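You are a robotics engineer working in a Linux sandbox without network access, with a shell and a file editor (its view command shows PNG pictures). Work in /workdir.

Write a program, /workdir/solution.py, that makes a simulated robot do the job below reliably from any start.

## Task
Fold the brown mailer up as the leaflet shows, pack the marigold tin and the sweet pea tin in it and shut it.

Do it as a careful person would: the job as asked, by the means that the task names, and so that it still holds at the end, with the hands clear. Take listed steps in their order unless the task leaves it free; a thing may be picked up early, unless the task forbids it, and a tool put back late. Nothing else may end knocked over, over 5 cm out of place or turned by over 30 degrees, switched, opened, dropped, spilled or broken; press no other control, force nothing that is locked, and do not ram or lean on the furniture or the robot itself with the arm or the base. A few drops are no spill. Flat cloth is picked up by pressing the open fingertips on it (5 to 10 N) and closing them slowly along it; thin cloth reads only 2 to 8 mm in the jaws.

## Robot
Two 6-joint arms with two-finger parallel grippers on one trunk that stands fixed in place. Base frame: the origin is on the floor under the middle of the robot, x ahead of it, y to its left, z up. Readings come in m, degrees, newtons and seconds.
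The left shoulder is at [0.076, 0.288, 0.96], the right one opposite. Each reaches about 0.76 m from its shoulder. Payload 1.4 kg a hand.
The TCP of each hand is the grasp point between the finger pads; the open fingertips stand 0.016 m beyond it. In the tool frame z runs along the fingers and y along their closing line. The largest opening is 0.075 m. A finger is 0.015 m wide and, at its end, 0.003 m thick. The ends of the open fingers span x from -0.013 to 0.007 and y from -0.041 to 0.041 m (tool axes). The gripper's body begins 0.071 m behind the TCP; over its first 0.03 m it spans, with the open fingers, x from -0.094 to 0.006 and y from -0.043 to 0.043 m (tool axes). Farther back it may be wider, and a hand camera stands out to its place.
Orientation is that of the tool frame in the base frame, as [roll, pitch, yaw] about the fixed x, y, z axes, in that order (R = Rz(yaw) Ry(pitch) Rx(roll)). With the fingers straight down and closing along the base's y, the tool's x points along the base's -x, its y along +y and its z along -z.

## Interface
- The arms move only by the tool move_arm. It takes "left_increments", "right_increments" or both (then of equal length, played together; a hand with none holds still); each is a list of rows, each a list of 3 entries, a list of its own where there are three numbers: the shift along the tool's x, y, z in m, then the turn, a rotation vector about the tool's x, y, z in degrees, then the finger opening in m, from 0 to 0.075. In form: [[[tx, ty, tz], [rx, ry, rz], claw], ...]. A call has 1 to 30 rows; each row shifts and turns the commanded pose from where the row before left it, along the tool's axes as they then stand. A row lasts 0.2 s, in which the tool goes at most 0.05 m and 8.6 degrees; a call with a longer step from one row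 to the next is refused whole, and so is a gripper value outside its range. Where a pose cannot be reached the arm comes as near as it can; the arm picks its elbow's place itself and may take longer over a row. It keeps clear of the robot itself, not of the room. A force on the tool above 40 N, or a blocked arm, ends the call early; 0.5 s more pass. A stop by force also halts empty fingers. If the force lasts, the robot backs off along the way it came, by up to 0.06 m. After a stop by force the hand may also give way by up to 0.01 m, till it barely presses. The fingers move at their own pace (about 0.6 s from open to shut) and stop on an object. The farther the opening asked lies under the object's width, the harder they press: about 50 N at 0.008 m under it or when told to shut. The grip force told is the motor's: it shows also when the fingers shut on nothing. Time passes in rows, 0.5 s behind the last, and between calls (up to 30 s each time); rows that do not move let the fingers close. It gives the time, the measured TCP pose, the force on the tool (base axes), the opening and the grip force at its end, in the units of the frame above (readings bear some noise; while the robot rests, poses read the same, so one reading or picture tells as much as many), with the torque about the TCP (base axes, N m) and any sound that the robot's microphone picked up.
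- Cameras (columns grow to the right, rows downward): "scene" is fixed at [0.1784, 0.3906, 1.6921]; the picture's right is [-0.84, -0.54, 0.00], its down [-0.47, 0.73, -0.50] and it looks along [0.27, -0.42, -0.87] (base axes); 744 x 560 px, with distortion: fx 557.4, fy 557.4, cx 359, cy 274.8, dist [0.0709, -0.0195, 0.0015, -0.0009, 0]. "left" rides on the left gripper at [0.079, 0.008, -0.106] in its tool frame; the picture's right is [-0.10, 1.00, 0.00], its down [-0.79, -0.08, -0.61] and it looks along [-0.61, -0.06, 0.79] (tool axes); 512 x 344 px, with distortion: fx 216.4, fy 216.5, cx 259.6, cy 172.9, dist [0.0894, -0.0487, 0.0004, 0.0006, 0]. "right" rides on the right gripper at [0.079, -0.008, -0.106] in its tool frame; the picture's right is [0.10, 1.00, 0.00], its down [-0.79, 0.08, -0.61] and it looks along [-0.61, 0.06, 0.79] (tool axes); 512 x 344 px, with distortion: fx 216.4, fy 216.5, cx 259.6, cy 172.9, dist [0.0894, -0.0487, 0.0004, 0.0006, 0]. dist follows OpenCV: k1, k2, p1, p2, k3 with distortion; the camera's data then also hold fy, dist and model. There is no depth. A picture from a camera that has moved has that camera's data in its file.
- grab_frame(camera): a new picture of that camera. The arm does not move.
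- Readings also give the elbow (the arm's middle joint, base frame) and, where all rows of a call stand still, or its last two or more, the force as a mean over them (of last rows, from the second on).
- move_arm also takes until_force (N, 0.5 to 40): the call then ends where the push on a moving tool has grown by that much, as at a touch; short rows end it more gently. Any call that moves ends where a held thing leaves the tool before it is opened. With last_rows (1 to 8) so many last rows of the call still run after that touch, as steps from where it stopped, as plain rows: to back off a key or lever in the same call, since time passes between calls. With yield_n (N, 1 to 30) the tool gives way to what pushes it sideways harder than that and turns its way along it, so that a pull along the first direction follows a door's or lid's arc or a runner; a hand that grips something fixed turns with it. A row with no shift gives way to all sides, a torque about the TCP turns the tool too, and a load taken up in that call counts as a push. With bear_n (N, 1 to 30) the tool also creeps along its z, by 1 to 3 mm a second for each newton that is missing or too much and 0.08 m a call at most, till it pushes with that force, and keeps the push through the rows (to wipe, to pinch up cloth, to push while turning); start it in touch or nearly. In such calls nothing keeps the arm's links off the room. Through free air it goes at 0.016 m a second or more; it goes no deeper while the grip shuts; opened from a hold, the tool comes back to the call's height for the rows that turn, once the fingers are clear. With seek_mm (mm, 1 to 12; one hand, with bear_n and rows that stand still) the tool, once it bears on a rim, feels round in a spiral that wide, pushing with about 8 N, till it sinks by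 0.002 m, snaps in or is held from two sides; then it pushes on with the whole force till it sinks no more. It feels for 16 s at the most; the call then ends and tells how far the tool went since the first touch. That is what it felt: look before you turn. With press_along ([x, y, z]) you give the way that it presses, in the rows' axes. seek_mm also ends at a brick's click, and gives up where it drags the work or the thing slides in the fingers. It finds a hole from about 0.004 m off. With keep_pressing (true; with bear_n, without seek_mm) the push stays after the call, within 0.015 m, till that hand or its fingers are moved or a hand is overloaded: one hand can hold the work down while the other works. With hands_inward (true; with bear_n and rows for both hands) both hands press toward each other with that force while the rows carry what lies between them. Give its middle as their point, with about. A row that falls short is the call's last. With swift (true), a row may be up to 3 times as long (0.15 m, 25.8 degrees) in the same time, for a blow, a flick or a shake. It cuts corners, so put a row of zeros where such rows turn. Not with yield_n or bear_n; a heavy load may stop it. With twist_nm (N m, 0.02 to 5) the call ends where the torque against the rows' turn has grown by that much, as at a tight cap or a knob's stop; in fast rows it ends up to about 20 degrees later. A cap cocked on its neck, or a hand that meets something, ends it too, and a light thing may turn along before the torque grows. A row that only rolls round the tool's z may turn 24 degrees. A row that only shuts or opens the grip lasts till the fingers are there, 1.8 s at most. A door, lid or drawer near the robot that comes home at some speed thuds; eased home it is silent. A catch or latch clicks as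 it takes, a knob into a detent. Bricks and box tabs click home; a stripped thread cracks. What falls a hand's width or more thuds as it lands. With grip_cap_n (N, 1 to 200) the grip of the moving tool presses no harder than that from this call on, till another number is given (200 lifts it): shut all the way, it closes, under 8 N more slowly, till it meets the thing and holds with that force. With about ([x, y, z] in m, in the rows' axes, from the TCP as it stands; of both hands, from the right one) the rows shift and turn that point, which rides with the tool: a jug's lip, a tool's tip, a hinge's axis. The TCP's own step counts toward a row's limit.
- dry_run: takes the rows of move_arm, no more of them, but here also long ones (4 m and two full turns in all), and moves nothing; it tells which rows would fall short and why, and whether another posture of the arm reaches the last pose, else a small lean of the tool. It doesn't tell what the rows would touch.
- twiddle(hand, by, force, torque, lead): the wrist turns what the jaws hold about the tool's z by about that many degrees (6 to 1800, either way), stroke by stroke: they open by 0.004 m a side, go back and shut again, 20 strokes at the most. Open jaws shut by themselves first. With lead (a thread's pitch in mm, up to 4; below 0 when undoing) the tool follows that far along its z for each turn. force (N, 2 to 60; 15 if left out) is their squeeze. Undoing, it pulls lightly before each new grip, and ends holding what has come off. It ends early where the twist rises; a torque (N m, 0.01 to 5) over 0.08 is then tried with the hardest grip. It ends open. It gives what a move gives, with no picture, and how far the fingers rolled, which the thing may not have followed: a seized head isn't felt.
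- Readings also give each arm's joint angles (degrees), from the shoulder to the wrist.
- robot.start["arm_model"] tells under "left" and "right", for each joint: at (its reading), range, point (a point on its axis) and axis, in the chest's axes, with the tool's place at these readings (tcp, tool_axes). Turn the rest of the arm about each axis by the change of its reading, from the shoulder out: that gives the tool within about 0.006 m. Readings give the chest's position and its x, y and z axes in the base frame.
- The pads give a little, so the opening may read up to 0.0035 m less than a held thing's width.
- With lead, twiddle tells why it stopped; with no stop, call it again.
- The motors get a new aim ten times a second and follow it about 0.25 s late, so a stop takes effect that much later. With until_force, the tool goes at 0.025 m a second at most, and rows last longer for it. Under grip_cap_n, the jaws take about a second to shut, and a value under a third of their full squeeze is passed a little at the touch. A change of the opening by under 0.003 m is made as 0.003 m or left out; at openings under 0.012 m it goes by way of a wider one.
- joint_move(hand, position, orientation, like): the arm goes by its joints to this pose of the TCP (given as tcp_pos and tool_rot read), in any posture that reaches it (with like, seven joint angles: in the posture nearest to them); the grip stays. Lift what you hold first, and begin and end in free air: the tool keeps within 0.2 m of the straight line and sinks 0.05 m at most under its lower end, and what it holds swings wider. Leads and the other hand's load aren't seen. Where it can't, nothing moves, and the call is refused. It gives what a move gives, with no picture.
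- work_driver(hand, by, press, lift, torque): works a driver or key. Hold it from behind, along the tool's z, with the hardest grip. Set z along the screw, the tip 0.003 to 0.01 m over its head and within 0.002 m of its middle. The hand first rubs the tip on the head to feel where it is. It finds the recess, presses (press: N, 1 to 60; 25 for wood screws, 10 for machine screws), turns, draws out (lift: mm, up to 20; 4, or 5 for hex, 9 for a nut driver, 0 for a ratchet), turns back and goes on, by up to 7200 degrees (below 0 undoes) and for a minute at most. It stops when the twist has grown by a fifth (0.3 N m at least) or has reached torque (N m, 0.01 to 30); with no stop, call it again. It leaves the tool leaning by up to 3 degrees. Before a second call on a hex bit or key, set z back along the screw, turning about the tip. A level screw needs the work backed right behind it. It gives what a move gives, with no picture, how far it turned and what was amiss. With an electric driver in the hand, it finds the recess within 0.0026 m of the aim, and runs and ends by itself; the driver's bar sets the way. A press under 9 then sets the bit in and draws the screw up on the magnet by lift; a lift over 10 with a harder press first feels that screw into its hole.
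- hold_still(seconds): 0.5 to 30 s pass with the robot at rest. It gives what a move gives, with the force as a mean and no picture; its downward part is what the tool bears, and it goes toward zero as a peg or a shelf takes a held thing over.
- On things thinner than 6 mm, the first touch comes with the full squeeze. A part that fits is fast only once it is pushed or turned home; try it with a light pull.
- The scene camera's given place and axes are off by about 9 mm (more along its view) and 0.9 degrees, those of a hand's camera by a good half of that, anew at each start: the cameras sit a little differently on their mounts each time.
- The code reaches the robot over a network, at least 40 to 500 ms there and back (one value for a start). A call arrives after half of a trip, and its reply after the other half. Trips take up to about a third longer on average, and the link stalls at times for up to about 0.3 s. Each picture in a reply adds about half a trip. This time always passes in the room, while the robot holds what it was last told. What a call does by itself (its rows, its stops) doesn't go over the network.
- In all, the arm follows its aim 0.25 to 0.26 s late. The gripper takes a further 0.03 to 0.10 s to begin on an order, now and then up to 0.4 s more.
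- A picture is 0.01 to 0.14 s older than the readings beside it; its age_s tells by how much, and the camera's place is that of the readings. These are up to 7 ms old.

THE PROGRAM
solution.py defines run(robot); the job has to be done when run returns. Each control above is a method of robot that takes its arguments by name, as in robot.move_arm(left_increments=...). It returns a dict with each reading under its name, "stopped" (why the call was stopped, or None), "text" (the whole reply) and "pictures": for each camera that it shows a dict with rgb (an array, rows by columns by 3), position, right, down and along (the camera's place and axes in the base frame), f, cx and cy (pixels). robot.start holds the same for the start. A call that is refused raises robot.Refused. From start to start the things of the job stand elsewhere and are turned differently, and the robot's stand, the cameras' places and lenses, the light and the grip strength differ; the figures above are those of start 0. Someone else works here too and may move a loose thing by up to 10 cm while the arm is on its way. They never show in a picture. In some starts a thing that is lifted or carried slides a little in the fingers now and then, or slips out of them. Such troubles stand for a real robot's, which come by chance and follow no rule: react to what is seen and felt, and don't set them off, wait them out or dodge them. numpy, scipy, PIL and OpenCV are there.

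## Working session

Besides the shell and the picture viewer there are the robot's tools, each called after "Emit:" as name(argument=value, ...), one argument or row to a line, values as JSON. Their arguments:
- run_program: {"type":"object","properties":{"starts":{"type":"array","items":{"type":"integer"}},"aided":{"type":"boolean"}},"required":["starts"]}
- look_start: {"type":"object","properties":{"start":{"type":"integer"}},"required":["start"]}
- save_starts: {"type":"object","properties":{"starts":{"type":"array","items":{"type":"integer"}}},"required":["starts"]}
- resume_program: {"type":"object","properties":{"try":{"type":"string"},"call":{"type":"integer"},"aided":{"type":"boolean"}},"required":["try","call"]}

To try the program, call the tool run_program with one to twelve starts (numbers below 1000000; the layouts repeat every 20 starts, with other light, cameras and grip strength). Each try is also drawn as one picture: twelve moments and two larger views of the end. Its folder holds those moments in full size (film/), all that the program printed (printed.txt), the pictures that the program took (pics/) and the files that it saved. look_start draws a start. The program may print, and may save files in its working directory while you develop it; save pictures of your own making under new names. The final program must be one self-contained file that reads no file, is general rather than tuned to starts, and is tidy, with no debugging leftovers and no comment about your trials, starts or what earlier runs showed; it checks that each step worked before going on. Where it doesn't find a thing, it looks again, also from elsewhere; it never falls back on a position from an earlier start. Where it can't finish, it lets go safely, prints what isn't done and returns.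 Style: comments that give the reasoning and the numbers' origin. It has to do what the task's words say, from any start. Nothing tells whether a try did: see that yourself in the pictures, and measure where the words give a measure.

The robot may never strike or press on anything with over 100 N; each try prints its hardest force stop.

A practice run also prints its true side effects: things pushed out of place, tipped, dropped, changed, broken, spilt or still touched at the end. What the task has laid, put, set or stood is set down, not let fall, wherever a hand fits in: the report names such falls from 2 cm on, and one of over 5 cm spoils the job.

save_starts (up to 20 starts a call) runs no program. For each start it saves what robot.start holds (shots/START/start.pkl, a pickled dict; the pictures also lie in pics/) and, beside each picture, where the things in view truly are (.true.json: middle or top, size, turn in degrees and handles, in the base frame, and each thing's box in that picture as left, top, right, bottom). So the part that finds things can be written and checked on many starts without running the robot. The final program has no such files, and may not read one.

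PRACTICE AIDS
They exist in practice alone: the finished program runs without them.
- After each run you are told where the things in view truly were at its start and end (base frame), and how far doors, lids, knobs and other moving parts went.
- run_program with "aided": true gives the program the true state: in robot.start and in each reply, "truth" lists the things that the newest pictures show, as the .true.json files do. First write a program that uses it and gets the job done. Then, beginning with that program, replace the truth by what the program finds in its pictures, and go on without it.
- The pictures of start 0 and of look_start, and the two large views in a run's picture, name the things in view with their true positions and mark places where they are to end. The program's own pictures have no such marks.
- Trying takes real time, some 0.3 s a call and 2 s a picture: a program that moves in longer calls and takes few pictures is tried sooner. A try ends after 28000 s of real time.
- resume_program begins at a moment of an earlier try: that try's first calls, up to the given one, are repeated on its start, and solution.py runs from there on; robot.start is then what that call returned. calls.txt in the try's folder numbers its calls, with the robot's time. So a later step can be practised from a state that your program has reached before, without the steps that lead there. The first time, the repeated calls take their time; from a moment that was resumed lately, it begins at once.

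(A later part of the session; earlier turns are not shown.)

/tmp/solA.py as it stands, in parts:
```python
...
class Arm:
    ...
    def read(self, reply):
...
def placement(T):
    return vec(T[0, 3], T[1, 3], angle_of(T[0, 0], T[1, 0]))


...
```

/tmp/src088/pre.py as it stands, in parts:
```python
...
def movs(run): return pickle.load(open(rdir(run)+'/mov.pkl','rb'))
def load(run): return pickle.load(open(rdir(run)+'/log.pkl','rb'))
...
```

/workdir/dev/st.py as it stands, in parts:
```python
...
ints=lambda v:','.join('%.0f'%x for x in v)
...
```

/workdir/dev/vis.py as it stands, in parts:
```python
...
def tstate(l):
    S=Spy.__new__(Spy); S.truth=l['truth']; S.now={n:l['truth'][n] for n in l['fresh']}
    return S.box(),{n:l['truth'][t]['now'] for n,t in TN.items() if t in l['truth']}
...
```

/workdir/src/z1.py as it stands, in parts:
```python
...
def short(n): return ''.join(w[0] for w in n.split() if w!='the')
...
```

```bash
cd /workdir; cat src/o_run.py src/m_mover.py
```

```text
# `done` is asked with the degrees that a fold may fall short by; `guesses` are the folds after a success and after usual failures;
# `before` are the folds at its beginning if all goes as expected.
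Task = namedtuple("Task", "name done step work guesses before")
SIDES = ("left", "right")
ATTEMPTS = 8


class Job(Folder):
    """Always does the first thing that the pictures show to be still undone."""

    def __init__(self, robot):
        super().__init__(robot)
        self.tasks, self.passed = [], set()
        self.list_tasks()

    def add(self, name, done, step, work, *guesses):
        before = {name: angle for task in self.tasks for guess in task.guesses[:1] for name, angle in guess.items()}
        self.tasks.append(Task(name, done, step, work, guesses, before))

    def past(self, *limits):
        """A test for any one of some folds, or of sums of folds, being past its angle."""
        return lambda ease: any(sum(self.angles.get(name, 0) for name in names) > angle - ease for *names, angle in limits)

    def closing(self):
        return bool(self.tried["lower the lid"])

    def till_closing(self, limit):
        """Wings and tuck are squeezed and hidden as the lid comes down, and are no longer judged then."""
        return lambda ease: self.closing() or self.past(limit)(ease)

    def list_tasks(self):
        """In the leaflet's order, after the four free edges have been prised off the table."""
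        for name, *roots in (("left inner", "left outer"), ("right inner", "right outer"), ("front", "front"), ("tuck", "back", "lid")):
            self.add(f"prise the {name} flap", self.past((name, 9), (*roots, 25)), partial(prise_step, name),
                     partial(self.prise, name), {name: 12})
        ears = lambda wall: {f"{side} {wall} ear": -38 for side in SIDES}
        wings = {f"{side} wing": 0 for side in SIDES}
        self.add("straighten the lid", lambda ease: self.angles.get("back", 0) > 55 or self.angles.get("lid", 0) < 35,
                 straighten_step, self.bend_tuck, {"back": 26, "lid": -3, "tuck": 3})
        self.add("raise the back wall", self.past(("back", 83), ("left back ear", 15)), partial(wall_step, "back"), self.raise_wall,
                 {"back": 92, "lid": -7, "tuck": 10, **wings, **ears("back")}, {"back": 16, "lid": 90, "tuck": -10})
        self.add("lean the lid back", lambda ease: self.angles.get("lid", 0) < 8 + ease or self.closing(),
                 lean_step, self.bend_tuck, {"lid": -7})
        self.add("raise the front wall", self.past(("front", 83), ("left front ear", 15)), partial(wall_step, "front"), self.raise_wall,
                 {"front": 95, **ears("front")})
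        for side, wall in product(SIDES, ("back", "front")):
            name = f"{side} {wall} ear"
            self.add(f"fold the {name} in", self.past((name, 79), (f"{side} outer", 25)), partial(ear_step, name),
                     self.fold_ear, {name: 85})
        for wall in ("back", "front"):
            self.add(f"square the {wall} wall", lambda ease, wall=wall: self.square(wall), partial(square_step, wall),
                     self.square_wall, {wall: 89})
        for side in SIDES:      # an outer wall only stays up once its inner wall has latched
            self.add(f"raise the {side} flap", self.past((f"{side} outer", 30), (f"{side} top", f"{side} inner", HOOKED + 8)),
                     partial(flap_step, side), self.raise_flap, side_angles(side, 48, 10, 15))
            self.add(f"roll the {side} flap in", lambda ease, side=side: self.stands(side), partial(roll_step, side),
                     partial(self.roll_flap, side), side_angles(side, 90, 90, 90), side_angles(side, 55, 42, 62))
            self.add(f"press the {side} side home", lambda ease, side=side: f"{side} inner" in self.locked,
                     partial(home_step, side), partial(self.press_home, side), side_angles(side, 90, 90, 90))
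        for side in SIDES:
            self.add(f"fold the {side} wing", self.till_closing((f"{side} wing", 92)), partial(wing_step, side),
                     self.fold_wing, {f"{side} wing": 97, "lid": -5})
        self.add("bend the tuck", self.till_closing(("tuck", 42)), tuck_step, self.bend_tuck, {"lid": -23, "tuck": 49})
        for name in TINS:
            self.add(f"pack the {name}", lambda ease, name=name: name in self.packed, partial(self.packing, name),
                     partial(self.pack, name))
        self.add("lower the lid", lambda ease: self.closing() and self.past(("lid", 15))(ease),
                 lower_step, self.lower_lid, {"lid": 26, "tuck": 50})
        self.add("shut the lid", lambda ease: self.closing() and self.past(("lid", 84))(ease), lid_step, self.shut_lid,
                 {"lid": 90, "tuck": 90, "left wing": 92, "right wing": 92}, {"lid": 50, "tuck": 60})

    def undone(self):
        """Each attempt makes a task 1 degree easier. Folds are seen to about 2 degrees, so one that has passed gets 4 more."""
        return [task for task in self.tasks if not task.done(len(self.tried[task.name]) + 4 * (task.name in self.passed))]

    def attempt(self, task, later):
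        try:
            grip, holder = self.arrange(task, later)
        finally:
            self.tried[task.name].append(placement(self.box))
        self.begin(grip, holder)
        self.guesses = list(task.guesses)
        task.work(grip)
        if holder:
            holder.let_go()

    def square(self, wall):
        """A side flap only rolls over the ears and latches if their wall stands at 86 degrees or more. Then it holds it."""
        return self.angles.get(wall, 0) > 86.5 - len(self.tried[f"square the {wall} wall"]) or any(map(self.stands, SIDES))

    def stands(self, side):
        outer, top, inner = (self.angles.get(f"{side} {part}", 0) for part in ("outer", "top", "inner"))
        return outer > 80 and (side in self.clicked or outer + top + inner > 235)

    def take_stock(self):
        """A side counts as latched when it stands and its tabs have clicked, or have been pressed on twice.
        Once both are, they hold the front and the back wall square as well."""
        for arm in (self.worker, self.worker.partner):      # a hand that holds the box lets go last
            self.withdraw(arm)
        self.inspect()
        for side in SIDES:
            if self.stands(side) and (side in self.clicked or len(self.tried[f"press the {side} side home"]) > 1):
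                both = all(f"{other} inner" in self.locked for other in SIDES if other != side)
                self.locked.update({name: 90 for name in side_angles(side, 90, 90, 90) if both or side in name})
        self.angles.update(self.locked)
        for name in TINS:
            if name not in self.things and name not in self.packed:
                self.seek_tin(name, [self.look("scene")])

    def finish(self):
        self.survey()
        while self.undone():
            task, *later = self.undone()
            self.passed.update(earlier.name for earlier in self.tasks[:self.tasks.index(task)])
            if len(self.tried[task.name]) == ATTEMPTS:
                raise Trouble(f"{ATTEMPTS} attempts to {task.name} have failed")
            try:
                self.attempt(task, later)
            except Trouble as trouble:
                print(f"Could not {task.name}: {trouble}.")
            self.take_stock()

    def stand_clear(self):
        """Lowers what a hand may still hold till it rests, lets go, and takes both hands away."""
        for arm in self.arms.values():
            if len(arm.load):
                with suppress(Trouble):
                    arm.move(raised(arm.goal(), TABLE - apply(arm.goal(), arm.load)[:, 2].min()), step=5, until_force=15)
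                arm.load = np.zeros((0, 3))
                arm.move(arm.pose(), 75)
            self.withdraw(arm)
        for arm in self.arms.values():
            with suppress(Trouble):
                self.park(arm)


def run(robot):
    job = Job(robot)
    try:
        job.finish()
    except (Trouble, robot.Refused) as trouble:
        print(f"Stopped: {trouble}. Not done: {', '.join(task.name for task in job.undone())}.")
    job.stand_clear()
PLACES = np.array(list(product(range(225, 560, 25), range(-30, 451, 30), range(-180, 180, 15))), float)
BOXES = np.array([placed(*place) for place in PLACES])
# Where a hand may press the blank, as long as the wall that the spot hangs on lies flat.
DRAG_SPOTS = [(None, 115, 0), (None, 50, -35), ("front", 105, -75), ("back", 105, 75), ("back", 50, 130), ("back", 50, 190)]
MOVE_COST = 7       # so much merit is given up rather than move the box
GOOD_ENOUGH = 1.5   # some 7 degrees of slack and 7 mm of room


def arc(place, other):
    """The box's poses on the even curve from one place to another, on which it turns about a fixed pole."""
    *chord, swing = turned_near(other, place) - place
    parts = np.linspace(0, 1, int(haul(place, other) / 14) + 2)[1:]
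    lengths = parts * np.sinc(parts * swing / 360) / np.sinc(swing / 360)
    shifts = lengths[:, None] * (turn(Z, (parts - 1) * swing / 2) @ vec(*chord, 0))
    return pose(vec(*place[:2], TABLE) + shifts, turn(Z, place[2] + parts * swing))


class Mover(Surveyor):
    """The arms cannot point back at their shoulders, so the box has to be turned and shifted to suit each step."""

    def __init__(self, robot):
        super().__init__(robot)
        self.charts, self.worker = {}, self.arms["left"]
        self.tried = defaultdict(list)      # for each task, where the box lay at each attempt

    def outlook(self, tasks):
        """What each place is worth for these tasks to come, if the box is moved whenever that pays."""
        worth = np.zeros(len(PLACES))
        for task in reversed(tasks):
            if task.name not in self.charts:
                self.charts[task.name] = task.step(task.before).chart(BOXES, self)
            worth += self.charts[task.name] - self.charts[task.name].max()
            worth = np.maximum(worth - worth.max(), -MOVE_COST)
        return worth

    def way_to(self, goal):
        """The first leg of a free way for the box, which may go round one corner; None if there is no such way."""
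        now, card = placement(self.box), thinned(card_points(self.angles, RIMS), 8)
        margin = min(15, self.margin(self.box[None], card)[0] - 2)
        corners = PLACES[self.margin(BOXES, card) > 15]
        for corner in [goal, *corners[np.argsort(haul(corners, now) + haul(corners, goal))[:600]]]:
            if haul(now, corner) > 5 and self.margin(np.vstack([arc(now, corner), arc(corner, goal)]), card).min() > margin:
                return list(inverse(self.box) @ arc(now, corner))
        return None

    def best_place(self, step, chart, later):
        worth = chart - chart.max() + self.outlook(later) - haul(PLACES, placement(self.box)) / 150
        for arm in self.arms.values() if self.angles.get("back", 0) < 70 else ():      # it takes both hands to fetch it back
            worth -= np.interp(cdist(PLACES[:, :2], arm.chain.points[:1, :2])[:, 0], (620, 760), (0, 8))
        for _ in range(25):
            k = worth.argmax()
            if chart[k] <= NO_GO / 2:
                break
            plan = step.plan(BOXES[k], self)
            if plan and plan[0] > chart[k] - 4 and self.way_to(PLACES[k]):
                return PLACES[k], plan[0]
            worth[haul(PLACES, PLACES[k]) < 50] -= 3       # its neighbours are likely to fail alike
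            worth[k] = -np.inf
        raise NoWay("there is no place for the box where the arms can work on it")

    def arrange(self, task, later):
        """Where no plan keeps well clear of the card, one that grazes it has to do."""
        for self.leeway in (0, 5):
            with suppress(NoWay):
                return self.bring_to_hand(task, later)
        self.leeway = 12
        return self.bring_to_hand(task, later)

    def bring_to_hand(self, task, later):
        """Returns the grips for a task, once the box lies where it can be done, and not where it has failed twice."""
        goal, promised = None, np.inf
        shunned = lambda places: sum(8 * (haul(places, place) < 70) for place in self.tried[task.name][1:])
        for slides in range(10):
            step, now = task.step(self.angles), placement(self.box)
            margin = min(6, self.margin(self.box[None], card_points(self.angles, RIMS))[0] - 5)       # no worse than it lies
            chart, plan = step.chart(BOXES, self) - shunned(PLACES), step.plan(self.box, self, margin)
            arrived = goal is not None and haul(now, goal) < 25
            if plan and (arrived or plan[0] - shunned(now) > min(chart.max() - MOVE_COST, GOOD_ENOUGH, promised - 3) - slides / 2):
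                return plan[1:]
            try:
                if goal is None or arrived:
                    goal, promised = self.best_place(step, chart, later)
                self.slide_toward(goal)
            except NoWay:
                if plan:
                    return plan[1:]
                raise
        raise Trouble("the box does not get to its place")

    def drag_steps(self, way):
        """Two fingertips of one hand only skid when they try to turn the blank; so each hand takes a spot of its own.
        These are the steps for the three handiest pairs of spots. The hand with the shorter way only presses lightly,
        as the card under it brakes the turn."""
        spots = [vec(side * u, v, 0) for side in (-1, 1) for wall, u, v in DRAG_SPOTS if self.angles.get(wall, 0) < 5]
        lie = np.array([apply(T, spots) for T in (self.box, self.box @ way[-1])])
        far = [np.linalg.norm(lie[..., :2] - handy, axis=-1).max(0) ** 2 for handy in ((380, 330), (380, -330))]
        pairs = sorted((left + right, k, m) for (k, left), (m, right) in product(*map(enumerate, far))
                       if np.linalg.norm(spots[k] - spots[m]) > 190)
        lengths = np.linalg.norm(lie[1] - lie[0], axis=1) + 1
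        drag = lambda own, other: drag_stroke(way, spots[own], 3 + 12 * lengths[own] / max(lengths[own], lengths[other]))
        return [Step(self.angles, drag(k, m), drag(m, k), ["left"]) for _, k, m in pairs[:3]]

    def slide_steps(self, way):
        if self.angles.get("front", 0) > 60:
            yield Step(self.angles, wall_carry(way, len(self.locked) > 10))
        if self.angles.get("back", 0) > 70 and self.angles.get("lid", 0) < 15 and not self.packed:
            yield Step(self.angles, tuck_carry(way, self.angles))
        if self.angles.get("front", 0) <= 60:
            yield from self.drag_steps(way)

    def fetch_steps(self, goal):
        """Where the hands get no proper hold of the box, one draws it along by its floor, and it may turn as it likes:
        toward its goal, or else toward the middle of the table."""
        now, card = placement(self.box), thinned(card_points(self.angles, RIMS), 8)
        margin = min(10, self.margin(self.box[None], card)[0] - 2)
        for target, length in product((goal[:2], (380, 120), (340, 160), (420, 160)), (100, 50)):
            shift = vec(*target - now[:2], 0)
            way = arc(now, now + shift * min(1, length / (np.linalg.norm(shift) + 1)))
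            if np.linalg.norm(shift) > 35 and self.margin(way, card).min() > margin:
                way = list(inverse(self.box) @ way)
                for spot in (25 * Y, -15 * Y, 45 * X, -45 * X):
                    yield way, Step(self.angles, drag_stroke(way, spot, tilts=range(0, 49, 12)))

    def slide_toward(self, goal):
        """Slides the box as far along its way as the hands can in one go."""
        way = self.way_to(goal) or []
        ways = [way[:count] for count in range(len(way), 0, -max(1, len(way) // 8))]
        choices = chain(((way, step) for way in ways for step in self.slide_steps(way)), self.fetch_steps(goal))
        for way, step in choices:
            plan = step.plan(self.box, self, -20)
            if plan:
                break
        else:
            raise NoWay("no hand can slide the box")
        _, grip, mate = plan
        self.begin(grip, mate).take_hold()
        self.trail = [self.box] + [self.box @ T for T in way]
        if mate:
            grip.arm.move_together(zip(grip.stations("slide"), mate.stations("slide")))
            mate.let_go()
        else:
            grip.play("slide", step=20)
        grip.let_go()
        self.box = self.box @ way[-1]
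        self.inspect()

    def begin(self, grip, holder=None):
        """Brings the hands to their strokes; each checks with its own camera where the box is before it goes down."""
        self.worker = grip.arm
        self.park(grip.arm if holder else grip.arm.partner)
        if holder:
            holder.come()
            self.aim_at_box(holder)
            holder.take_hold()
        grip.come()
        self.aim_at_box(grip)
        return grip
```

```bash
cd /workdir; cat src/n_job.py src/l_watch.py src/i_steps.py
```

```text
class Folder(Mover):
    """How each stroke is played."""

    def __init__(self, robot):
        super().__init__(robot)
        self.clicked = set()        # the sides whose tabs have been heard to go home

    @contextmanager
    def listening(self, side, arm):
        """Notes a click, however the moves end; gives a function that tells whether there has been one yet."""
        before = arm.clicks
        try:
            yield lambda: arm.clicks > before
        finally:
            if arm.clicks > before:
                self.clicked.add(side)

    def prise(self, name, grip):
        """As the jaws close, the inner tip draws the card against the outer one, and then sticks and slips by turns.
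        The roll has to begin while it sticks, and before it has got far onto the flap, which it would hold down."""
        grip.play("near", step=20, free=True)
        grip.arm.settle()
        grip.play("land", step=3)
        tilt = 3
        for notches in range(6, -2, -1):
            grip.play([prise_key(name, notches, max(0, (notches - 5) * NOTCH), tilt, press=22)], step=3)
            tilt += np.clip(0.2 * (grip.arm.grip - 7), -0.6, 0.6)       # at about 7 N, both tips bear alike
            if notches <= 1 and grip.arm.grip >= 8:
                break
        grip.play(prise_roll(name, notches), swing=5.5)
        grip.play("away", step=8)

    def wedge(self, grip):
        grip.play("near", step=15, free=True)
        grip.arm.settle()
        grip.play("under", step=3)

    def overfold(self, grip, beyond):
        grip.play("over")
        grip.insist("over", beyond)
        grip.play("back")
        grip.play("away", step=12)

    def raise_wall(self, grip):
        """The fingertip may catch at the lid's crease, and from there would fold the lid instead.
        It takes up to 8 N toward the wall's foot to get it past, and a sway helps."""
        self.wedge(grip)
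        grip.play("rise")
        key = grip.stroke.runs["rise"][-1]
        down = unit(np.cross(key.force, X * key.force[1]))
        for more in (3, 6, 9):
            if grip.lag(key)[2] < -7:
                grip.play([key.varied(u * X, more * down) for u in (12, -12, 0)])
        if grip.lag(key)[2] < -14:
            raise Trouble("the fingertip does not slide down the wall")
        self.overfold(grip, 4)      # under 7 N the arm bends by about that much, which its readings do not show

    def fold_ear(self, grip):
        grip.play("near", step=15, free=True)
        grip.arm.settle()
        self.overfold(grip, 3)

    def square_wall(self, grip):
        grip.take_hold()
        grip.play("right")
        grip.let_go()

    def raise_flap(self, grip):
        self.wedge(grip)
        grip.play("rise")
        grip.play("back")
        grip.play("away", step=12)

    def roll_flap(self, side, grip):
        grip.play("near", step=15, free=True)
        grip.play("over")
        grip.play("down", step=4)
        with self.listening(side, grip.arm) as clicked:
            grip.play("shut")
            grip.pinch("shut", 4)
            for key in grip.stroke.runs["home"]:
                if not clicked():
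                    grip.play([key])
            grip.play(grip.stroke.runs["away"][:1])
            grip.let_go()

    def press_home(self, side, grip):
        grip.play("near", step=15, free=True)
        grip.arm.settle()
        with self.listening(side, grip.arm):
            grip.play("press", step=3)
            grip.let_go()

    def fold_wing(self, grip):
        grip.play("near", step=15, free=True)
        grip.arm.settle()
        grip.play("sweep")
        grip.play("shut")
        grip.pinch("shut", 50)
        grip.let_go()

    def bend_tuck(self, grip):
        grip.play("near", step=15, free=True)
        grip.pinch("shut", 15)
        grip.play("bend", step=10, swing=7)
        grip.play("back", step=10, swing=7)
        grip.let_go()

    def packing(self, name, angles):
        """The step that puts a tin down: at one end of the box, or well beside the tin that is already there."""
        u = next((-np.sign(u) * np.clip(68 - abs(u), 36, 47) for u, _, _ in self.packed.values()), 72 * TINS.index(name) - 36)
        return Packing(angles, name, (u, -3), self)

    def reach_for(self, name, put):
        """Brings the open hand over a tin, and follows it if the hand's camera shows it elsewhere."""
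        step = self.packing(name, self.angles)
        grip = lambda G: Grip(self, put.arm, pick_stroke(self.things[name], self.box, [(G, 0)]), G)
        for _ in range(3):
            G = step.pick(put, self.box, self)[1]
            if G is None:
                raise Trouble(f"the {name} is out of reach")
            grip(G).come()
            before = self.things.pop(name).place[:3, 3]
            now = self.note_tin(name, self.look(put.arm.hand), before[:2], 120)
            if now is None or name in self.packed:
                break
            if np.linalg.norm(now - before) < 12:
                return grip(G)
        raise Trouble(f"the {name} is not where it was")

    def set_down(self, grip):
        grip.play("near", step=10)
        grip.arm.settle()
        grip.play("down", step=3)
        if not self.holds_tin(grip.arm):
            raise Trouble("the tin has slipped out")
        grip.arm.load = np.zeros((0, 3))
        grip.let_go()

    def holds_tin(self, arm):
        """Jaws that a tin has left take a second to show it."""
        arm.read(self.robot.hold_still(seconds=1))
        return 2 * TIN_RADIUS - 12 < arm.gap < 2 * TIN_RADIUS + 5

    def pack(self, name, put):
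        arm, pick = put.arm, self.reach_for(name, put)
        pick.play("near", step=15, free=True)
        arm.settle()
        pick.play("down")
        pick.pinch("down", 25)
        tin = self.things.pop(name)
        if not self.holds_tin(arm):
            pick.let_go()
            raise Trouble(f"the {name} was missed")
        arm.load = apply(inverse(arm.pose()) @ tin.place, ring(TIN_RADIUS, tin.height - TIN_HEIGHT))
        try:
            pick.play([pick.stroke.runs["down"][-1].varied(15 * Z)])
            put.pinching = True
            put.come()
            self.aim_at_box(put)
            self.set_down(put)
        except Trouble:
            if len(arm.load) and self.holds_tin(arm):
                pick.come()
                self.set_down(pick)
            elif len(arm.load):
                arm.load, self.dropped[name] = np.zeros((0, 3)), arm.pose()[:2, 3]
            raise
        self.packed[name] = put.stroke.keys[0].frame[:3, 3]     # as felt, unless the picture tells otherwise
        self.note_tin(name, self.look(arm.hand), self.box[:2, 3], 120)

    def lower_lid(self, grip):
        grip.play("near", step=15, free=True)
        grip.play("draw")
        grip.play("away")

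    def shut_lid(self, grip):
        grip.play("near", step=15, free=True)
        grip.arm.settle()
        grip.play("draw", step=5)
        grip.play("press", step=4)
        grip.play("away", step=12)


def sightings(arm, target, distances):
    """Tool poses that have the target above the fingers in the hand's picture: from all round, in all rolls."""
    camera = arm.mount @ pose(0 * Z, turn(X, 18))
    axes = np.array([turn(Z, way) @ turn(Y, 180 - slant) @ turn(Z, roll)
                     for way in range(0, 360, 30) for slant in (10, 27, 44) for roll in range(0, 360, 30)])
    return np.concatenate([pose(target - distance * axes[:, :, 2], axes) @ inverse(camera) for distance in distances])


class Watcher(Bench):
    """Takes the pictures, and keeps what is known of the box up to date."""

    def __init__(self, robot):
        super().__init__(robot)
        self.scene, self.casts = camera_pose(robot.start["pictures"]["scene"]), {}
        self.doubts = dict(scene=(15, 1.5), left=(15, 4), right=(15, 4))      # in mm and degrees, till calibrated
        self.locked = {}        # the folds that the latched side walls hold

    def look(self, camera):
        picture, arm = self.robot.grab_frame(camera=camera)["pictures"][camera], self.arms.get(camera)
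        if arm:     # the picture comes with a fresher reading of the arm's pose
            arm.q = arm.chain.solve(camera_pose(picture) @ inverse(arm.given_mount), arm.q)[0]
        parts = [BEAM_POINTS] + [part for each in self.arms.values() for part in each.parts(each is not arm)]
        view = View(picture, arm.pose() @ arm.mount if arm else self.scene, self.doubts[camera], parts, self.casts.get(camera))
        self.casts[camera], view.name = view.cast, camera
        view.discount(lambda spots: np.all([spots[:, 0] > self.edge, np.linalg.norm(spots[:, :2] - (350, 100), axis=1) < 650] +
                                           [thing.beside(spots) > 12 for thing in self.things.values()], 0))
        return view

    def look_at(self, target, arms=None, distances=(300, 370, 450), liking=lambda arm, poses: 0, room=35):
        """Takes a picture from the best of the poses in reach: near, liked, and not far from where the arm is."""
        choices = []
        for arm in arms or self.arms.values():
            poses = sightings(arm, target, distances)
            slack = arm.slack(poses)
            usable = (slack > 2) & ((poses @ arm.mount)[:, 0, 3] > 150)       # further back, the beam is in the picture
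            poses, slack = poses[usable], slack[usable]
            far = np.linalg.norm((poses @ arm.mount)[:, :3, 3] - target, axis=1)
            way = abs(arm.chain.rough(poses)[0] - arm.aim) @ vec(1, 1, 1, 0.5, 0.5, 0.2)
            merits = np.minimum(slack, 8) - far / 20 - way / 40 + liking(arm, poses)
            choices += [(merit, arm, T) for merit, T in zip(merits, poses)]
        rooms, stops = {arm: self.room_for(arm, 75) for arm in self.arms.values()}, 0
        for _, arm, T in sorted(choices, key=lambda choice: -choice[0]):
            if stops < 3 and rooms[arm](T[None]) > room and apply(T, HAND_CORNERS)[:, 2].min() > TABLE + 50:
                try:
                    self.travel(arm, T, 75)
                    return arm, self.look(arm.hand)
                except Trouble as trouble:
                    stops += not isinstance(trouble, NoWay)
        raise Trouble("no hand can get a view")

    def look_round(self, shape, points, views):
        """One more view of these points of the box: from where they are least hidden, and well off the views so far."""
        target = (points.min(0) + points.max(0)) / 2

        def liking(arm, poses):
            eyes, which = np.unique(np.round((poses @ arm.mount)[:, :3, 3]), axis=0, return_inverse=True)
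            shown = np.array([1 - (shape.hits(eye, points) < -1.2).any(0).mean() for eye in eyes])
            near = cdist(eyes - target, [view.camera[:3, 3] - target for view in views] + [Z], "cosine").min(1)
            return (25 * shown + np.minimum(np.degrees(np.arccos(1 - near)), 55) / 3)[which]

        return self.look_at(target, None, (260, 320, 400), liking)[1]

    def inspect(self):
        """Finds out how the box lies and is folded: as it was, or as one of the guesses has it, or in between."""
        self.angles = {**{name: 0 for guess in self.guesses for name in guess}, **self.angles}
        changes = {name: abs(angle - self.angles[name]) for guess in self.guesses[:1] for name, angle in guess.items()}
        worked = {name for name, change in changes.items() if change > 14 or change == max(changes.values())}
        states = [Shape(self.box, {**self.angles, **guess, **self.locked}) for guess in [*self.guesses, {}]]
        shown = [k for k, name in enumerate(NAMES) if name in worked or not worked]
        points, views = states[0].points[np.isin(EDGE_PANEL[states[0].used], shown)], []
        for coarse in (None, NEARBY, ANYWHERE):
            for _ in range(2):
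                views.append(self.look_round(states[0], points[::len(points) // 40 + 1], views))
                self.park(self.arms[views[-1].name])
            views.append(self.look("scene"))
            box = max([self.box, *self.trail], key=lambda box: Shape(box, states[0].angles).score(views))
            _, shape, fitted = max((estimate(Shape(box, state.angles), views, worked, self.locked, coarse) for state in states),
                                   key=itemgetter(0))
            if agreement(shape, fitted)[0] > 0.55:
                self.box, self.angles, self.guesses, self.trail = shape.box, {**shape.angles, **self.locked}, [], []
                return
            worked, views = set(self.angles), views[-3:]
        raise Trouble("the pictures do not show how the box stands")

    def aim_at_box(self, grip):
        """A hand's own camera tells best where the box is for that hand, which is itself some mm from where it is read."""
        doubt = [5, 5, 2] + [2 if name in self.angles and name not in self.locked else 1e-3 for name in HINGES]
        expected, view = Shape(self.box, self.angles), self.look(grip.arm.hand)
        shape, _, (fitted,) = fit(expected, [view], doubt, (16, 12, 8, 5, 3, 2, 2))
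        share, count = agreement(shape, [fitted])
        if share > 0.42:
            spot = apply(shape.box, grip.stroke.keys[2].frame[:3, 3])
            self.box, grip.seen = shape.box, pose(apply(view.camera @ inverse(fitted.camera), spot) - spot) @ shape.box
        elif count > 40:        # the hands will have to keep clear of it wherever it may be now
            self.trail, self.box = [self.box], located(expected, [view, self.look("scene")], NEARBY).box
            raise Trouble("the box is not where it was")


def floor_hold(spots):
    return hold_stroke(vec(0, 0, 0), [(u, v, 0) for u, v in spots])


def prise_step(name, angles):
    return Step(angles, prise_stroke(name))


def wall_step(name, angles):
    stroke, clear = (front_stroke(), (5, 18)) if name == "front" else (back_stroke(), (-24, -36))
    return Step(angles, stroke, floor_hold(product((-35, 0, 35), clear)))


def side_hold(side):
    return floor_hold((-side_of(side) * u, v) for u in (20, 45, 65) for v in (-15, 15))


def ear_step(name, angles):
    return Step(angles, ear_stroke(name, angles), side_hold(name))


def square_step(name, angles):
    return Step(angles, square_stroke(name, angles))


def flap_step(side, angles):
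    return Step(angles, flap_stroke(side), side_hold(side))


def roll_step(side, angles):
    return Step(angles, roll_stroke(side, angles), side_hold(side))


def home_step(side, angles):
    return Step(angles, home_stroke(side))


def wing_step(side, angles):
    return Step(angles, wing_stroke(side, angles), floor_hold((-side_of(side) * u, v) for u in (0, 25, 50) for v in (-25, 0)))


def straighten_step(angles):
    """For when the lid has folded in place of the back wall. From 24 degrees the other way it springs back to flat."""
    return Step(angles, tuck_stroke(angles, (58, -24, 8), (48, -8, 5)), floor_hold(product((-35, 0, 35), (-24, -36))))


def lean_step(angles):
    """For when the lid has come to hang over the floor, where it is in the hands' way."""
    back, tuck = min(angles["back"], 90), angles["tuck"]
    return Step(angles, tuck_stroke(angles, (back, -32, tuck), (back, -10, tuck)), floor_hold(product((-45, 0, 45), (-30, -10))))


def tuck_step(angles):
    """The tuck must not go beyond 105 degrees: it is its spring against the front wall that keeps the lid shut.
    The lid is bent back meanwhile, which spares the wrist a wide swing and leaves room for packing."""
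    return Step(angles, tuck_stroke(angles, (90, -62, 105), (90, -29, 58)), wall_carry([np.eye(4)], sides=True))


class Packing(Step):
    """Sets a tin down in the box. The hand must lean alike when it picks it up, for the tin to stay level."""

    def __init__(self, angles, name, spot, bench):
        self.angles, self.name, grasps, tin = angles, name, [], bench.things[name]
        self.arm = min(bench.arms.values(), key=lambda arm: np.linalg.norm(arm.chain.points[0] - tin.place[:3, 3]))
        for lean in range(-27, 28, 9):
            pick = pick_stroke(tin, bench.box, all_round(tin_grasp(lean)))
            merit = merit_of(*pick.reach(self.arm, bench.box[None], self.without_tin(bench), True, pick.keys)).max()
            grasps += all_round(tin_grasp(lean), 12 * (1 - cos(lean)) + np.clip(6 - merit, 0, 30), 15)
        super().__init__(angles, tin_stroke(vec(*spot, CARD), grasps, 60, 66), hands=[self.arm.hand])

    def without_tin(self, bench):
        around = copy(bench)
        around.things = {name: thing for name, thing in bench.things.items() if name not in (self.name, "board")}
        return around

    def pick(self, put, box, bench):
        """The merit and the grasp for taking the tin, given the grip that is to put it down."""
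        stroke = pick_stroke(bench.things[self.name], box, all_round(put.chosen)).among(self.angles)
        return stroke.choose(self.arm, box, self.without_tin(bench))

    def plan(self, box, bench, margin=6):
        plan = super().plan(box, bench, margin)
        merit = self.pick(plan[1], box, bench)[0] if plan else NO_GO
        return (min(plan[0], merit + 3), *plan[1:]) if merit > NO_GO / 2 else None


def lower_step(angles):
    return Step(angles, lower_stroke(angles), then=lid_step({**angles, "lid": 26}))


def lid_step(angles):
    return Step(angles, lid_stroke(angles), stop_stroke())
```

```bash
cd /workdir; cat dev/st.py | head -70; tail -8 runs/089_start62/story.txt | cut -c1-260; sed -n 858,870p runs/089_start62/calls.txt | cut -c1-300; cat src/z1.py | head -100
```

```text
exec(open('/workdir/dev/vis.py').read())
def job_at(path,n,s=17):
    S=pickle.load(open((path if path[0]=='/' else rdir(path))+'/states.pkl','rb')); ck=pickle.loads(S[n]); B=Job(Fake(s))
    for h,d in ck['arms'].items(): a=B.arms[h]; a.chain.__dict__.update(d.pop('chain')); a.__dict__.update(d)
    B.__dict__.update(ck['obj']); B.things={n:thing(t) for n,t in B.things.items()}; return B
def thing(d): t=Thing.__new__(Thing); t.__dict__.update(d); return t
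def events(run): return pickle.load(open(rdir(run)+'/ev.pkl','rb'))
ints=lambda v:','.join('%.0f'%x for x in v)
def ev_views(run,k,_c={}):
    if run not in _c: _c[run]=(load(run),events(run))
    L,E=_c[run]; e=E[k]; s=int(run.split('start')[1])%20; A={h:Arm(Fake(s),h) for h in('left','right')}; V=[]
    things=[thing(t) for t in e['things'].values()]
    for l in L[e['first']:e['last']]:
        v=mkview(l,A,l.get('cast'),l.get('doubt')); v.name=l['cam']
        v.discount(lambda spots: np.all([spots[:,0]>e['edge'],np.linalg.norm(spots[:,:2]-(350,100),axis=1)<650]+[t.beside(spots)>12 for t in things],0)); V.append(v)
    return e,V
def save(im,p='/tmp/a.png'): cv2.imwrite(p,np.ascontiguousarray(im[...,::-1]))
605 rlfi ;to 325,210,-120 ;l 0 ;62 0.84 | ;l 18 ;[click, click] ;65 0.83 lo=90 lt=88 li=92 lbe=90 |
655 rrf ;to 300,330,-75 ;l 0 ;67 0.83 | ;r 18 ;70 0.77 ro=46 rt=22 ri=12 rfe=86 rbe=85 |
699 rrfi ;to 375,150,-60 ;l 0 ;72 0.81 | ;r 24 ;aim 74 0.64/175 8 ;[click, click] ;75 0.74 ro=90 rt=88 ri=92 rfe=90 rbe=90 |
748 flw ;to 325,120,-90 ;l 0 ;77 0.65 | ;l 55 ;80 0.76 l=-1 lw=98 |
790 frw ;to 325,120,-75 ;l 0~5 ;82 0.69 | ;r 65~5 ;85 0.65 rw=97 |
834 bt ;l 60 ;88 0.72 l=-24 t=50 |
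861 pmt ;r 27 ;tin 409,-46 ;! the marigold tin was missed ['pack'] ;90 0.18** rw=81 | d262,73,149 TILT54
STOP the pictures do not show how the box stands
858 2231.6 s move_arm
859 2231.7 s grab_frame
860 2236.5 s move_arm
861 2236.6 s grab_frame
862 2245.9 s move_arm
863 2246.7 s move_arm
864 2246.9 s grab_frame
865 2250.5 s move_arm
866 2250.6 s grab_frame
867 2252.3 s move_arm
868 2253.3 s move_arm
869 2254.2 s move_arm
870 2255.1 s move_arm


import time, traceback
class W: pass
TN={'front':'front wall','back':'back wall','lid':'lid','tuck':'tuck flap'}
for s_ in('left','right'): TN.update({s_+' outer':s_+' outer wall',s_+' top':s_+' wall top',s_+' inner':s_+' inner wall',s_+' wing':s_+' lid wing',s_+' front ear':s_+' front ear',s_+' back ear':s_+' back ear'})
def short(n): return ''.join(w[0] for w in n.split() if w!='the')
LOG=[]
def say(*a): LOG.append(' '.join(map(str,a)))
def ints(v): return ','.join('%.0f'%x for x in v)
_agree=agreement
def agreement(*a): W.agree=r=_agree(*a); return r
_choose=Stroke.choose
class Dev(Job):
    HELP=False; ev=[]; K=None; last={}; stop=None; cks=()
    def mock(B): return hasattr(type(B.robot.r),'mock')
    def aided(B): return 'brown mailer' in B.robot.truth
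    def true(B): R=B.robot; return B.K@R.box(),{n:R.truth[t]['now'] for n,t in TN.items() if t in R.truth}
    def look(B,camera):
        v=Job.look(B,camera); B.robot.pics[-1].update(camera=v.camera,doubt=B.doubts[camera],cast=v.cast); return v
    def survey(B):
        Job.survey(B)
        if B.mock(): B.edge=B.box[0,3]-125
        B.K=B.box@inverse(B.robot.box()) if B.aided() else None
        say('survey',B.robot.n,ints(placement(B.box)),'edge %.0f'%B.edge,*[short(n)+' '+ints(placement(t.place)) for n,t in B.things.items()],'scene',B.doubts['scene'][0])
    def event(B,kind,f):
        e=dict(kind=kind,box=B.box,angles=dict(B.angles),guesses=list(B.guesses),trail=list(B.trail),locked=dict(B.locked),things=deepcopy(B.things),edge=B.edge,first=len(B.robot.pics),n=B.robot.n,task=B.task); B.ev.append(e); bad=None
        try: f()
        except Trouble as t: bad=t
        e.update(last=len(B.robot.pics),got=(B.box,dict(B.angles)),agree=W.agree,true=B.true() if B.K is not None else None); return e,bad
    def inspect(B):
        if B.mock():
            M=B.robot.r; M.box=B.box; M.angles.update(B.guesses[0] if B.guesses else {}); B.clicked|=set(SIDES); B.angles={n:np.float64(a) for n,a in {**M.angles,**B.locked}.items()}; B.guesses=[]; B.trail=[]
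            return
        e,bad=B.event('inspect',lambda:Job.inspect(B)); o=[]
        if e['true']:
            box,A=e['true']; d=placement(inverse(box)@B.box); err={n:B.angles.get(n,0)-a for n,a in A.items() if TN[n] in B.robot.now}
            for s_ in SIDES:
                if s_+' top' in err and s_+' inner' in err: err[s_+' inner']+=err.pop(s_+' top')
            o=['%s=%.0f'%(short(n),a) for n,a in A.items() if abs(a-B.last.get(n,0))>3 and not B.last.update({n:a})]+['|']+['%s%+.0f'%(short(n),x) for n,x in err.items() if abs(x)>5]
            if abs(d*[1,1,3]).max()>10: o.append('d'+ints(d))
            if B.robot.truth['brown mailer']['tilt']: o.append('TILT%s'%B.robot.truth['brown mailer']['tilt'])
            if B.HELP and not B.mock() and (bad or max(map(abs,err.values()),default=0)>12 or abs(d*[1,1,3]).max()>25):
                o.append('HELP'); B.angles={n:a for n,a in A.items() if n in B.angles}|B.locked; B.guesses=[]; B.trail=[]; bad=None; B.box=box if abs(d*[1,1,3]).max()>12 else B.box
        else: o=['%s=%.0f'%(short(n),a) for n,a in B.angles.items() if abs(a-B.last.get(n,0))>4 and not B.last.update({n:a})]
        slid=haul(placement(e['box']),placement(B.box))
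        say(' ',len(B.ev)-1,'%.2f'%W.agree[0]+'*'*((e['last']-e['first'])//3-1),*o,'slid%.0f'%slid if slid>12 else '')
        if bad: raise bad
    def aim_at_box(B,grip):
        if B.mock(): return
        e,bad=B.event('aim',lambda:Job.aim_at_box(B,grip)); d=haul(placement(e['box']),placement(B.box)); e['seen']=grip.seen
        if W.agree[0]<.5 or d>8: say('  aim',len(B.ev)-1,'%.2f/%.0f'%W.agree,'%.0f'%d)
        if bad and not(B.HELP and e['true'] and haul(placement(e['true'][0]),placement(B.box))<25): raise bad
    def slide_toward(B,goal): say('  to',ints(goal)); Job.slide_toward(B,goal)
    def note_tin(B,name,view,near,span):
        if B.mock() and B.task.startswith('pack') and span==120 and np.allclose(near,B.box[:2,3]): B.packed[name]=vec(72*TINS.index(name)-36,0,0); return
        r=Job.note_tin(B,name,view,near,span)
        if B.task: say('  tin',None if r is None else ints(B.packed.get(name,r)[:2]))
        return r
    def attempt(B,task,later):
        B.task=task.name; R=B.robot; save_state(B); say('%d %s'%(R.n,short(task.name)))
        if B.stop and B.stop(task): raise KeyboardInterrupt
        try: Job.attempt(B,task,later)
        except Trouble as t: say('  !',str(t)[:110],[f.name for f in traceback.extract_tb(t.__traceback__)][2:5]); raise
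    def begin(B,grip,holder=None):
        say('  '+grip.arm.hand[0],'%.0f'%np.degrees(np.arccos(-grip.G[2,2]))+'~%d'%B.leeway*bool(B.leeway)); return Job.begin(B,grip,holder)
def save_state(B):
    d={k:v for k,v in B.__dict__.items() if k not in('robot','arms','tasks','charts','stop','ev','survey','worker')}; R=B.robot
    arms={h:{k:v for k,v in a.__dict__.items() if k not in('robot','chain','partner')}|{'chain':a.chain.__dict__} for h,a in B.arms.items()}
    d['things']={n:t.__dict__ for n,t in B.things.items()}; W.states[R.n]=pickle.dumps(dict(n=R.n,arms=arms,obj=d,truth=R.truth))
def thing(d): t=Thing.__new__(Thing); t.__dict__.update(d); return t
from copy import deepcopy
W.states={}
def make(robot):
    if 'CK' in globals():
        R,d=restore(robot); B=Dev.__new__(Dev); B.leeway=0; B.passed=set(); B.dropped={}; B.worker=R.arms['left']; B.__dict__.update(d); B.robot=R; B.arms=R.arms; B.things={n:thing(t) for n,t in d['things'].items()}; B.charts={}; B.tasks=[]; B.list_tasks(); B.survey=lambda:None
    else: R=Spy(robot); B=Dev(R); R.arms=B.arms; B.task=''; B.last={}
    B.ev=[]; return R,B
def run(robot):
    R,B=make(robot); t=time.process_time(); end='DONE'
    if 'setup' in globals(): setup(B)
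    try:
        with redirect_stdout(out:=io.StringIO()):
            try: B.finish()
            except (Trouble,robot.Refused) as e: end='STOP %s'%e
            B.stand_clear()
    except KeyboardInterrupt: end='halted'
    except Exception as e: end='CRASH %r %s'%(e,[(f.name,f.line[:80]) for f in traceback.extract_tb(e.__traceback__)][-3:])
    open('out.txt','w').write(out.getvalue())
    for e in B.ev: e['things']={n:t.__dict__ for n,t in e['things'].items()}
    R.save(); pickle.dump(B.ev,open('ev.pkl','wb')); pickle.dump(W.states,open('states.pkl','wb'))
    open('story.txt','w').write(''.join((' ;'+l[1:] if l[0]==' ' else '\n'+l).rstrip() for l in LOG).replace(';  ',';').replace('; ',';')+'\n'+end+'\n')
    print(end,R.n,'calls, cpu %.0f'%(time.process_time()-t),'again:',{short(k):len(v) for k,v in B.tried.items() if len(v)>1},'help',sum('HELP' in l for l in LOG))
import io
from contextlib import redirect_stdout
```

```bash
cd /workdir; cat dev/vis.py | head -60; cat src/x_dev.py | cut -c1-260
```

```text
exec(open('/workdir/src/pre.py').read()); import time
TN={'front':'front wall','back':'back wall','lid':'lid','tuck':'tuck flap'}
for s_ in('left','right'): TN.update({s_+' outer':s_+' outer wall',s_+' top':s_+' wall top',s_+' inner':s_+' inner wall',s_+' wing':s_+' lid wing',s_+' front ear':s_+' front ear',s_+' back ear':s_+' back ear'})
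short=lambda n:''.join(w[0] for w in n.split())
def mkview(l,A,cast=None,doubt=None):
    p=l['pic']
    for h,a in A.items(): a.q=l['arms'][h]['q']; a.gap=l['arms'][h]['gap']; a.offset=a.chain.solve(l['arms'][h]['T'],a.q)[0]-a.q
    cam=l.get('camera'); cam=cam if cam is not None else camera_pose(p) if l['cam']=='scene' else l['arms'][l['cam']]['T']@l['arms'][l['cam']]['mount']
    return View(p,cam,doubt or((8,.8) if l['cam']=='scene' else (1,.25)),[BEAM_POINTS]+[x for h,a in A.items() for x in a.parts(h!=l['cam'])],cast)
def tstate(l):
    S=Spy.__new__(Spy); S.truth=l['truth']; S.now={n:l['truth'][n] for n in l['fresh']}
    return S.box(),{n:l['truth'][t]['now'] for n,t in TN.items() if t in l['truth']}
def tint(v):
    im=v.picture['rgb'].astype(float)*.6; im[...,0]+=100*np.maximum(v.evidence,0); im[...,2]+=100*(1-v.known); return im.astype(np.uint8)
def overlay(v,S,crop=True,size=500):
    seen,slope,miss,clear,w=S.edges(v,2); at=v.pixels(S.points[seen]); im=v.picture['rgb']; H,Wd=im.shape[:2]; x0,y0,x1,y1=0,0,Wd,H
    if crop and len(at):
        c=(at.min(0)+at.max(0))/2; h=max(np.ptp(at[:,0])/2,np.ptp(at[:,1])*.72,50)+12; x0,x1,y0,y1=[int(x) for x in(max(c[0]-h,0),min(c[0]+h,Wd),max(c[1]-h*.7,0),min(c[1]+h*.7,H))]
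    k=min(size/(x1-x0),size*.7/(y1-y0)); im=cv2.resize(im[y0:y1,x0:x1],None,fx=k,fy=k,interpolation=cv2.INTER_CUBIC); out=np.zeros((int(size*.7)+1,size+1,3),np.uint8); out[:im.shape[0],:im.shape[1]]=im
    for p,c in zip(at,clear): cv2.circle(out,tuple(np.round(((p-(x0,y0)+.5)*k-.5)*4).astype(int)),4,(0,255,0) if c>.4 else (255,0,255),-1,cv2.LINE_AA,2)
    return out
def diffs(S,box,A,lim=3): return ' '.join('%s%+.0f'%(short(n),S.angles.get(n,0)-A[n]) for n in A if abs(S.angles.get(n,0)-A[n])>lim)
import pickle, base64, zlib
np.set_printoptions(precision=1, suppress=True, linewidth=200)
class Spy:
    def __init__(s, robot): s.r=robot; s.start=robot.start; s.Refused=robot.Refused; s.n=0; s.log=[]; s.pics=[]; s.truth={}; s.arms={}; s.note(robot.start); s.tag=''
    def note(s, r):
        s.now={t['name'].replace('brown mailer ',''):t for t in r.get('truth') or []}; s.truth.update(s.now)
    def __getattr__(s, name):
        f=getattr(s.r,name)
        def g(**kw):
            r=f(**kw); s.n+=1; s.note(r)
            for l in r.get('text','').split('\n'):
                if any(w in l.lower() for w in('click','thud','sound','heard','crack')): say('  ['+l[:60].replace('heard: ','')+']')
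            if name=='grab_frame':
                s.pics.append(dict(cam=kw['camera'],tag=s.tag,n=s.n,pic=r['pictures'][kw['camera']],truth=dict(s.truth),fresh=list(s.now),arms={h:dict(q=a.q.copy(),told=a.told.copy(),T=a.pose(),gap=a.gap,mount=getattr(a,'mount',None)) for h,a in s.arms.items()
            elif name!='dry_run':
                s.log.append(dict(n=s.n,name=name,kw={k:v for k,v in kw.items() if 'incr' not in k},hand=[k[:-11] for k in kw if 'incr' in k],cmd={h:a.command.copy() for h,a in s.arms.items()},aim={h:a.aim.copy() for h,a in s.arms.items()},way={h:a.way.copy() 
            return r
        return g
    def angles(s):
        return ' '.join('%s=%.0f'%(''.join(w[0] for w in n.split()),t['now']) for n,t in s.now.items() if 'now' in t and abs(t['now'])>.5)
    def box(s):
        m=s.truth['brown mailer']; return pose([m['centre'][0]*1e3,m['centre'][1]*1e3,740],turn(Z,s.yaw()))
    def yaw(s):
        y=s.truth['brown mailer']['yaw']; ys=[y]
        for n,o in(('back wall',0),('front wall',180),('left outer wall',-90),('right outer wall',90),('lid',0),('tuck flap',0)):
            if n in s.now: a=s.now[n]['axis']; ys.append(y+(np.degrees(np.arctan2(a[1],a[0]))+o-y+180)%360-180)
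        return np.median(ys)
    def save(s):
        pickle.dump(s.pics,open('log.pkl','wb')); pickle.dump(s.log,open('mov.pkl','wb'))
def hand(yaw=0, lean=(0,0)):
    return from_rotvec([-lean[1],lean[0],0])@turn(Z,yaw)@np.diag([-1.,1,-1])
def tip(p,R,pt=(0,0,16)): return pose(np.array(p,float)-R@np.array(pt,float),R)
def checkpoint(R,name,obj):
    arms={h:{k:v for k,v in a.__dict__.items() if k not in('robot','chain','partner')}|{'chain':a.chain.__dict__} for h,a in R.arms.items()}
    pickle.dump(dict(n=R.n,arms=arms,obj=obj,truth=R.truth),open('ck_%s.pkl'%name,'wb')); print('CK',name,R.n)
def restore(robot):
    ck=pickle.loads(zlib.decompress(base64.b64decode(CK))); R=Spy(robot); R.n=ck['n']; R.truth={**ck['truth'],**R.truth}
    for h,d in ck['arms'].items():
        a=Arm.__new__(Arm); a.__dict__.update(d); a.robot=R; a.refused=getattr(a,'refused',[]); a.push=np.r_[a.push,0,0,0][:6]; a.chain=Chain.__new__(Chain); a.chain.__dict__.update(d['chain']); R.arms[h]=a
    R.arms['left'].partner=R.arms['right']; R.arms['right'].partner=R.arms['left']
    return R,ck['obj']
def snap(R,cam,tag=''):
    R.tag=tag; return R.grab_frame(camera=cam)['pictures'][cam]
```

```bash
cd /workdir; cat > /tmp/d62.py <<'E'
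exec(open('/workdir/dev/st.py').read())
run='089_start62'; L=load(run); M=movs(run)
for l in L:
    if 855<=l['n']<=868:
        b,A=tstate(l); print(l['n'],l['cam'],ints(placement(b)),l['truth']['brown mailer']['tilt'],'brown mailer' in l['fresh'],{h:ints(a['T'][:3,3]) for h,a in l['arms'].items()},{short(n):round(a) for n,a in A.items() if n in('lid','tuck','left wing','right wing')})
for m in M:
    if 858<=m['n']<=868: print(m['n'],m['name'],m['hand'],{k:v for k,v in m.items() if k not in('n','name','hand','cmd','aim','way','kw','reply','r')}.keys())
m=[m for m in M if m['n']==865][0]; print({k:(v if k not in('cmd',) else 0) for k,v in m.items()})
E
python3 /tmp/d62.py | cut -c1-1500
```

```text
855 right 322,120,-75 0 True {'left': '346,205,999', 'right': '374,80,978'} {'l': -24, 't': 50, 'lw': 98, 'rw': 97}
859 left 322,120,-75 0 True {'left': '330,144,987', 'right': '300,-531,957'} {'l': -24, 't': 50, 'lw': 98, 'rw': 97}
861 scene 322,120,-75 0 True {'left': '303,530,956', 'right': '300,-531,957'} {'l': -24, 't': 50, 'lw': 98, 'rw': 97}
864 right 322,120,-75 0 True {'left': '303,530,956', 'right': '309,154,842'} {'l': -24, 't': 50, 'lw': 98, 'rw': 97}
866 right 459,96,-155 52 True {'left': '303,530,956', 'right': '399,-49,831'} {'l': -24, 't': 49, 'lw': 98, 'rw': 54}
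858 move_arm ['left'] dict_keys([])
860 move_arm ['left'] dict_keys([])
862 move_arm ['right'] dict_keys([])
863 move_arm ['right'] dict_keys([])
865 move_arm ['right'] dict_keys([])
867 move_arm ['right'] dict_keys([])
868 move_arm ['right'] dict_keys([])
{'n': 865, 'name': 'move_arm', 'kw': {}, 'hand': ['right'], 'cmd': 0, 'aim': {'left': array([-40.3,  22.9,  83.2,  74.5,  90.4, -21.9]), 'right': array([ 37.2,  27. , 106.3,  19.2,  88. ,  -8.6])}, 'way': {'left': array([-1.,  1., -1.,  1., -1., -1.]), 'right': array([-1., -1.,  1., -1., -1., -1.])}, 'r': {'stopped': None, 't': 2250.5, 'left_tcp_pos': [0.3051, 0.5279, 0.9546], 'left_tool_rot': [179.7, -0.3, -162.0], 'left_wrist_force': [-1.6, -2.0, -1.1], 'left_torque': [0.06, 0.01, 0.02], 'left_opening': 0.0745, 'left_grasp_force': 0.0, 'left_joint angles': [-39.9, 23.1, 0.0, 82.5, 74.6, 90.4, -21.9], 'left_elbow': [0.1547, 0.3792, 1.203], 'right_tcp_pos': [0.4031, -0.0429, 0.8366], 'right_tool_rot': [-177.7, 27.1, -133.2], 'right_wrist_force': [-0.1, 0.3, -0.6], 'right_torque': [-0.04, 0.02, -0.02], 'right_opening': 0.0751, 'right_grasp_force': 0.1, 'right_joint angles': [36.9, 26.8, 0.0, 106.8, 19.3, 87.8, -8.8], 'right_elbow': [0.171, -0.2171, 1.1959], "right joints allow a turn about the tool's z of": [130.0, -110.0], 'chest position': [0.0, -0.0, 0.9599], 'chest axes': [[1.0, 0.0, 0.0], [0.0, 1.0, 0.0], [0.0, 0.0, 1.0]]}}
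```

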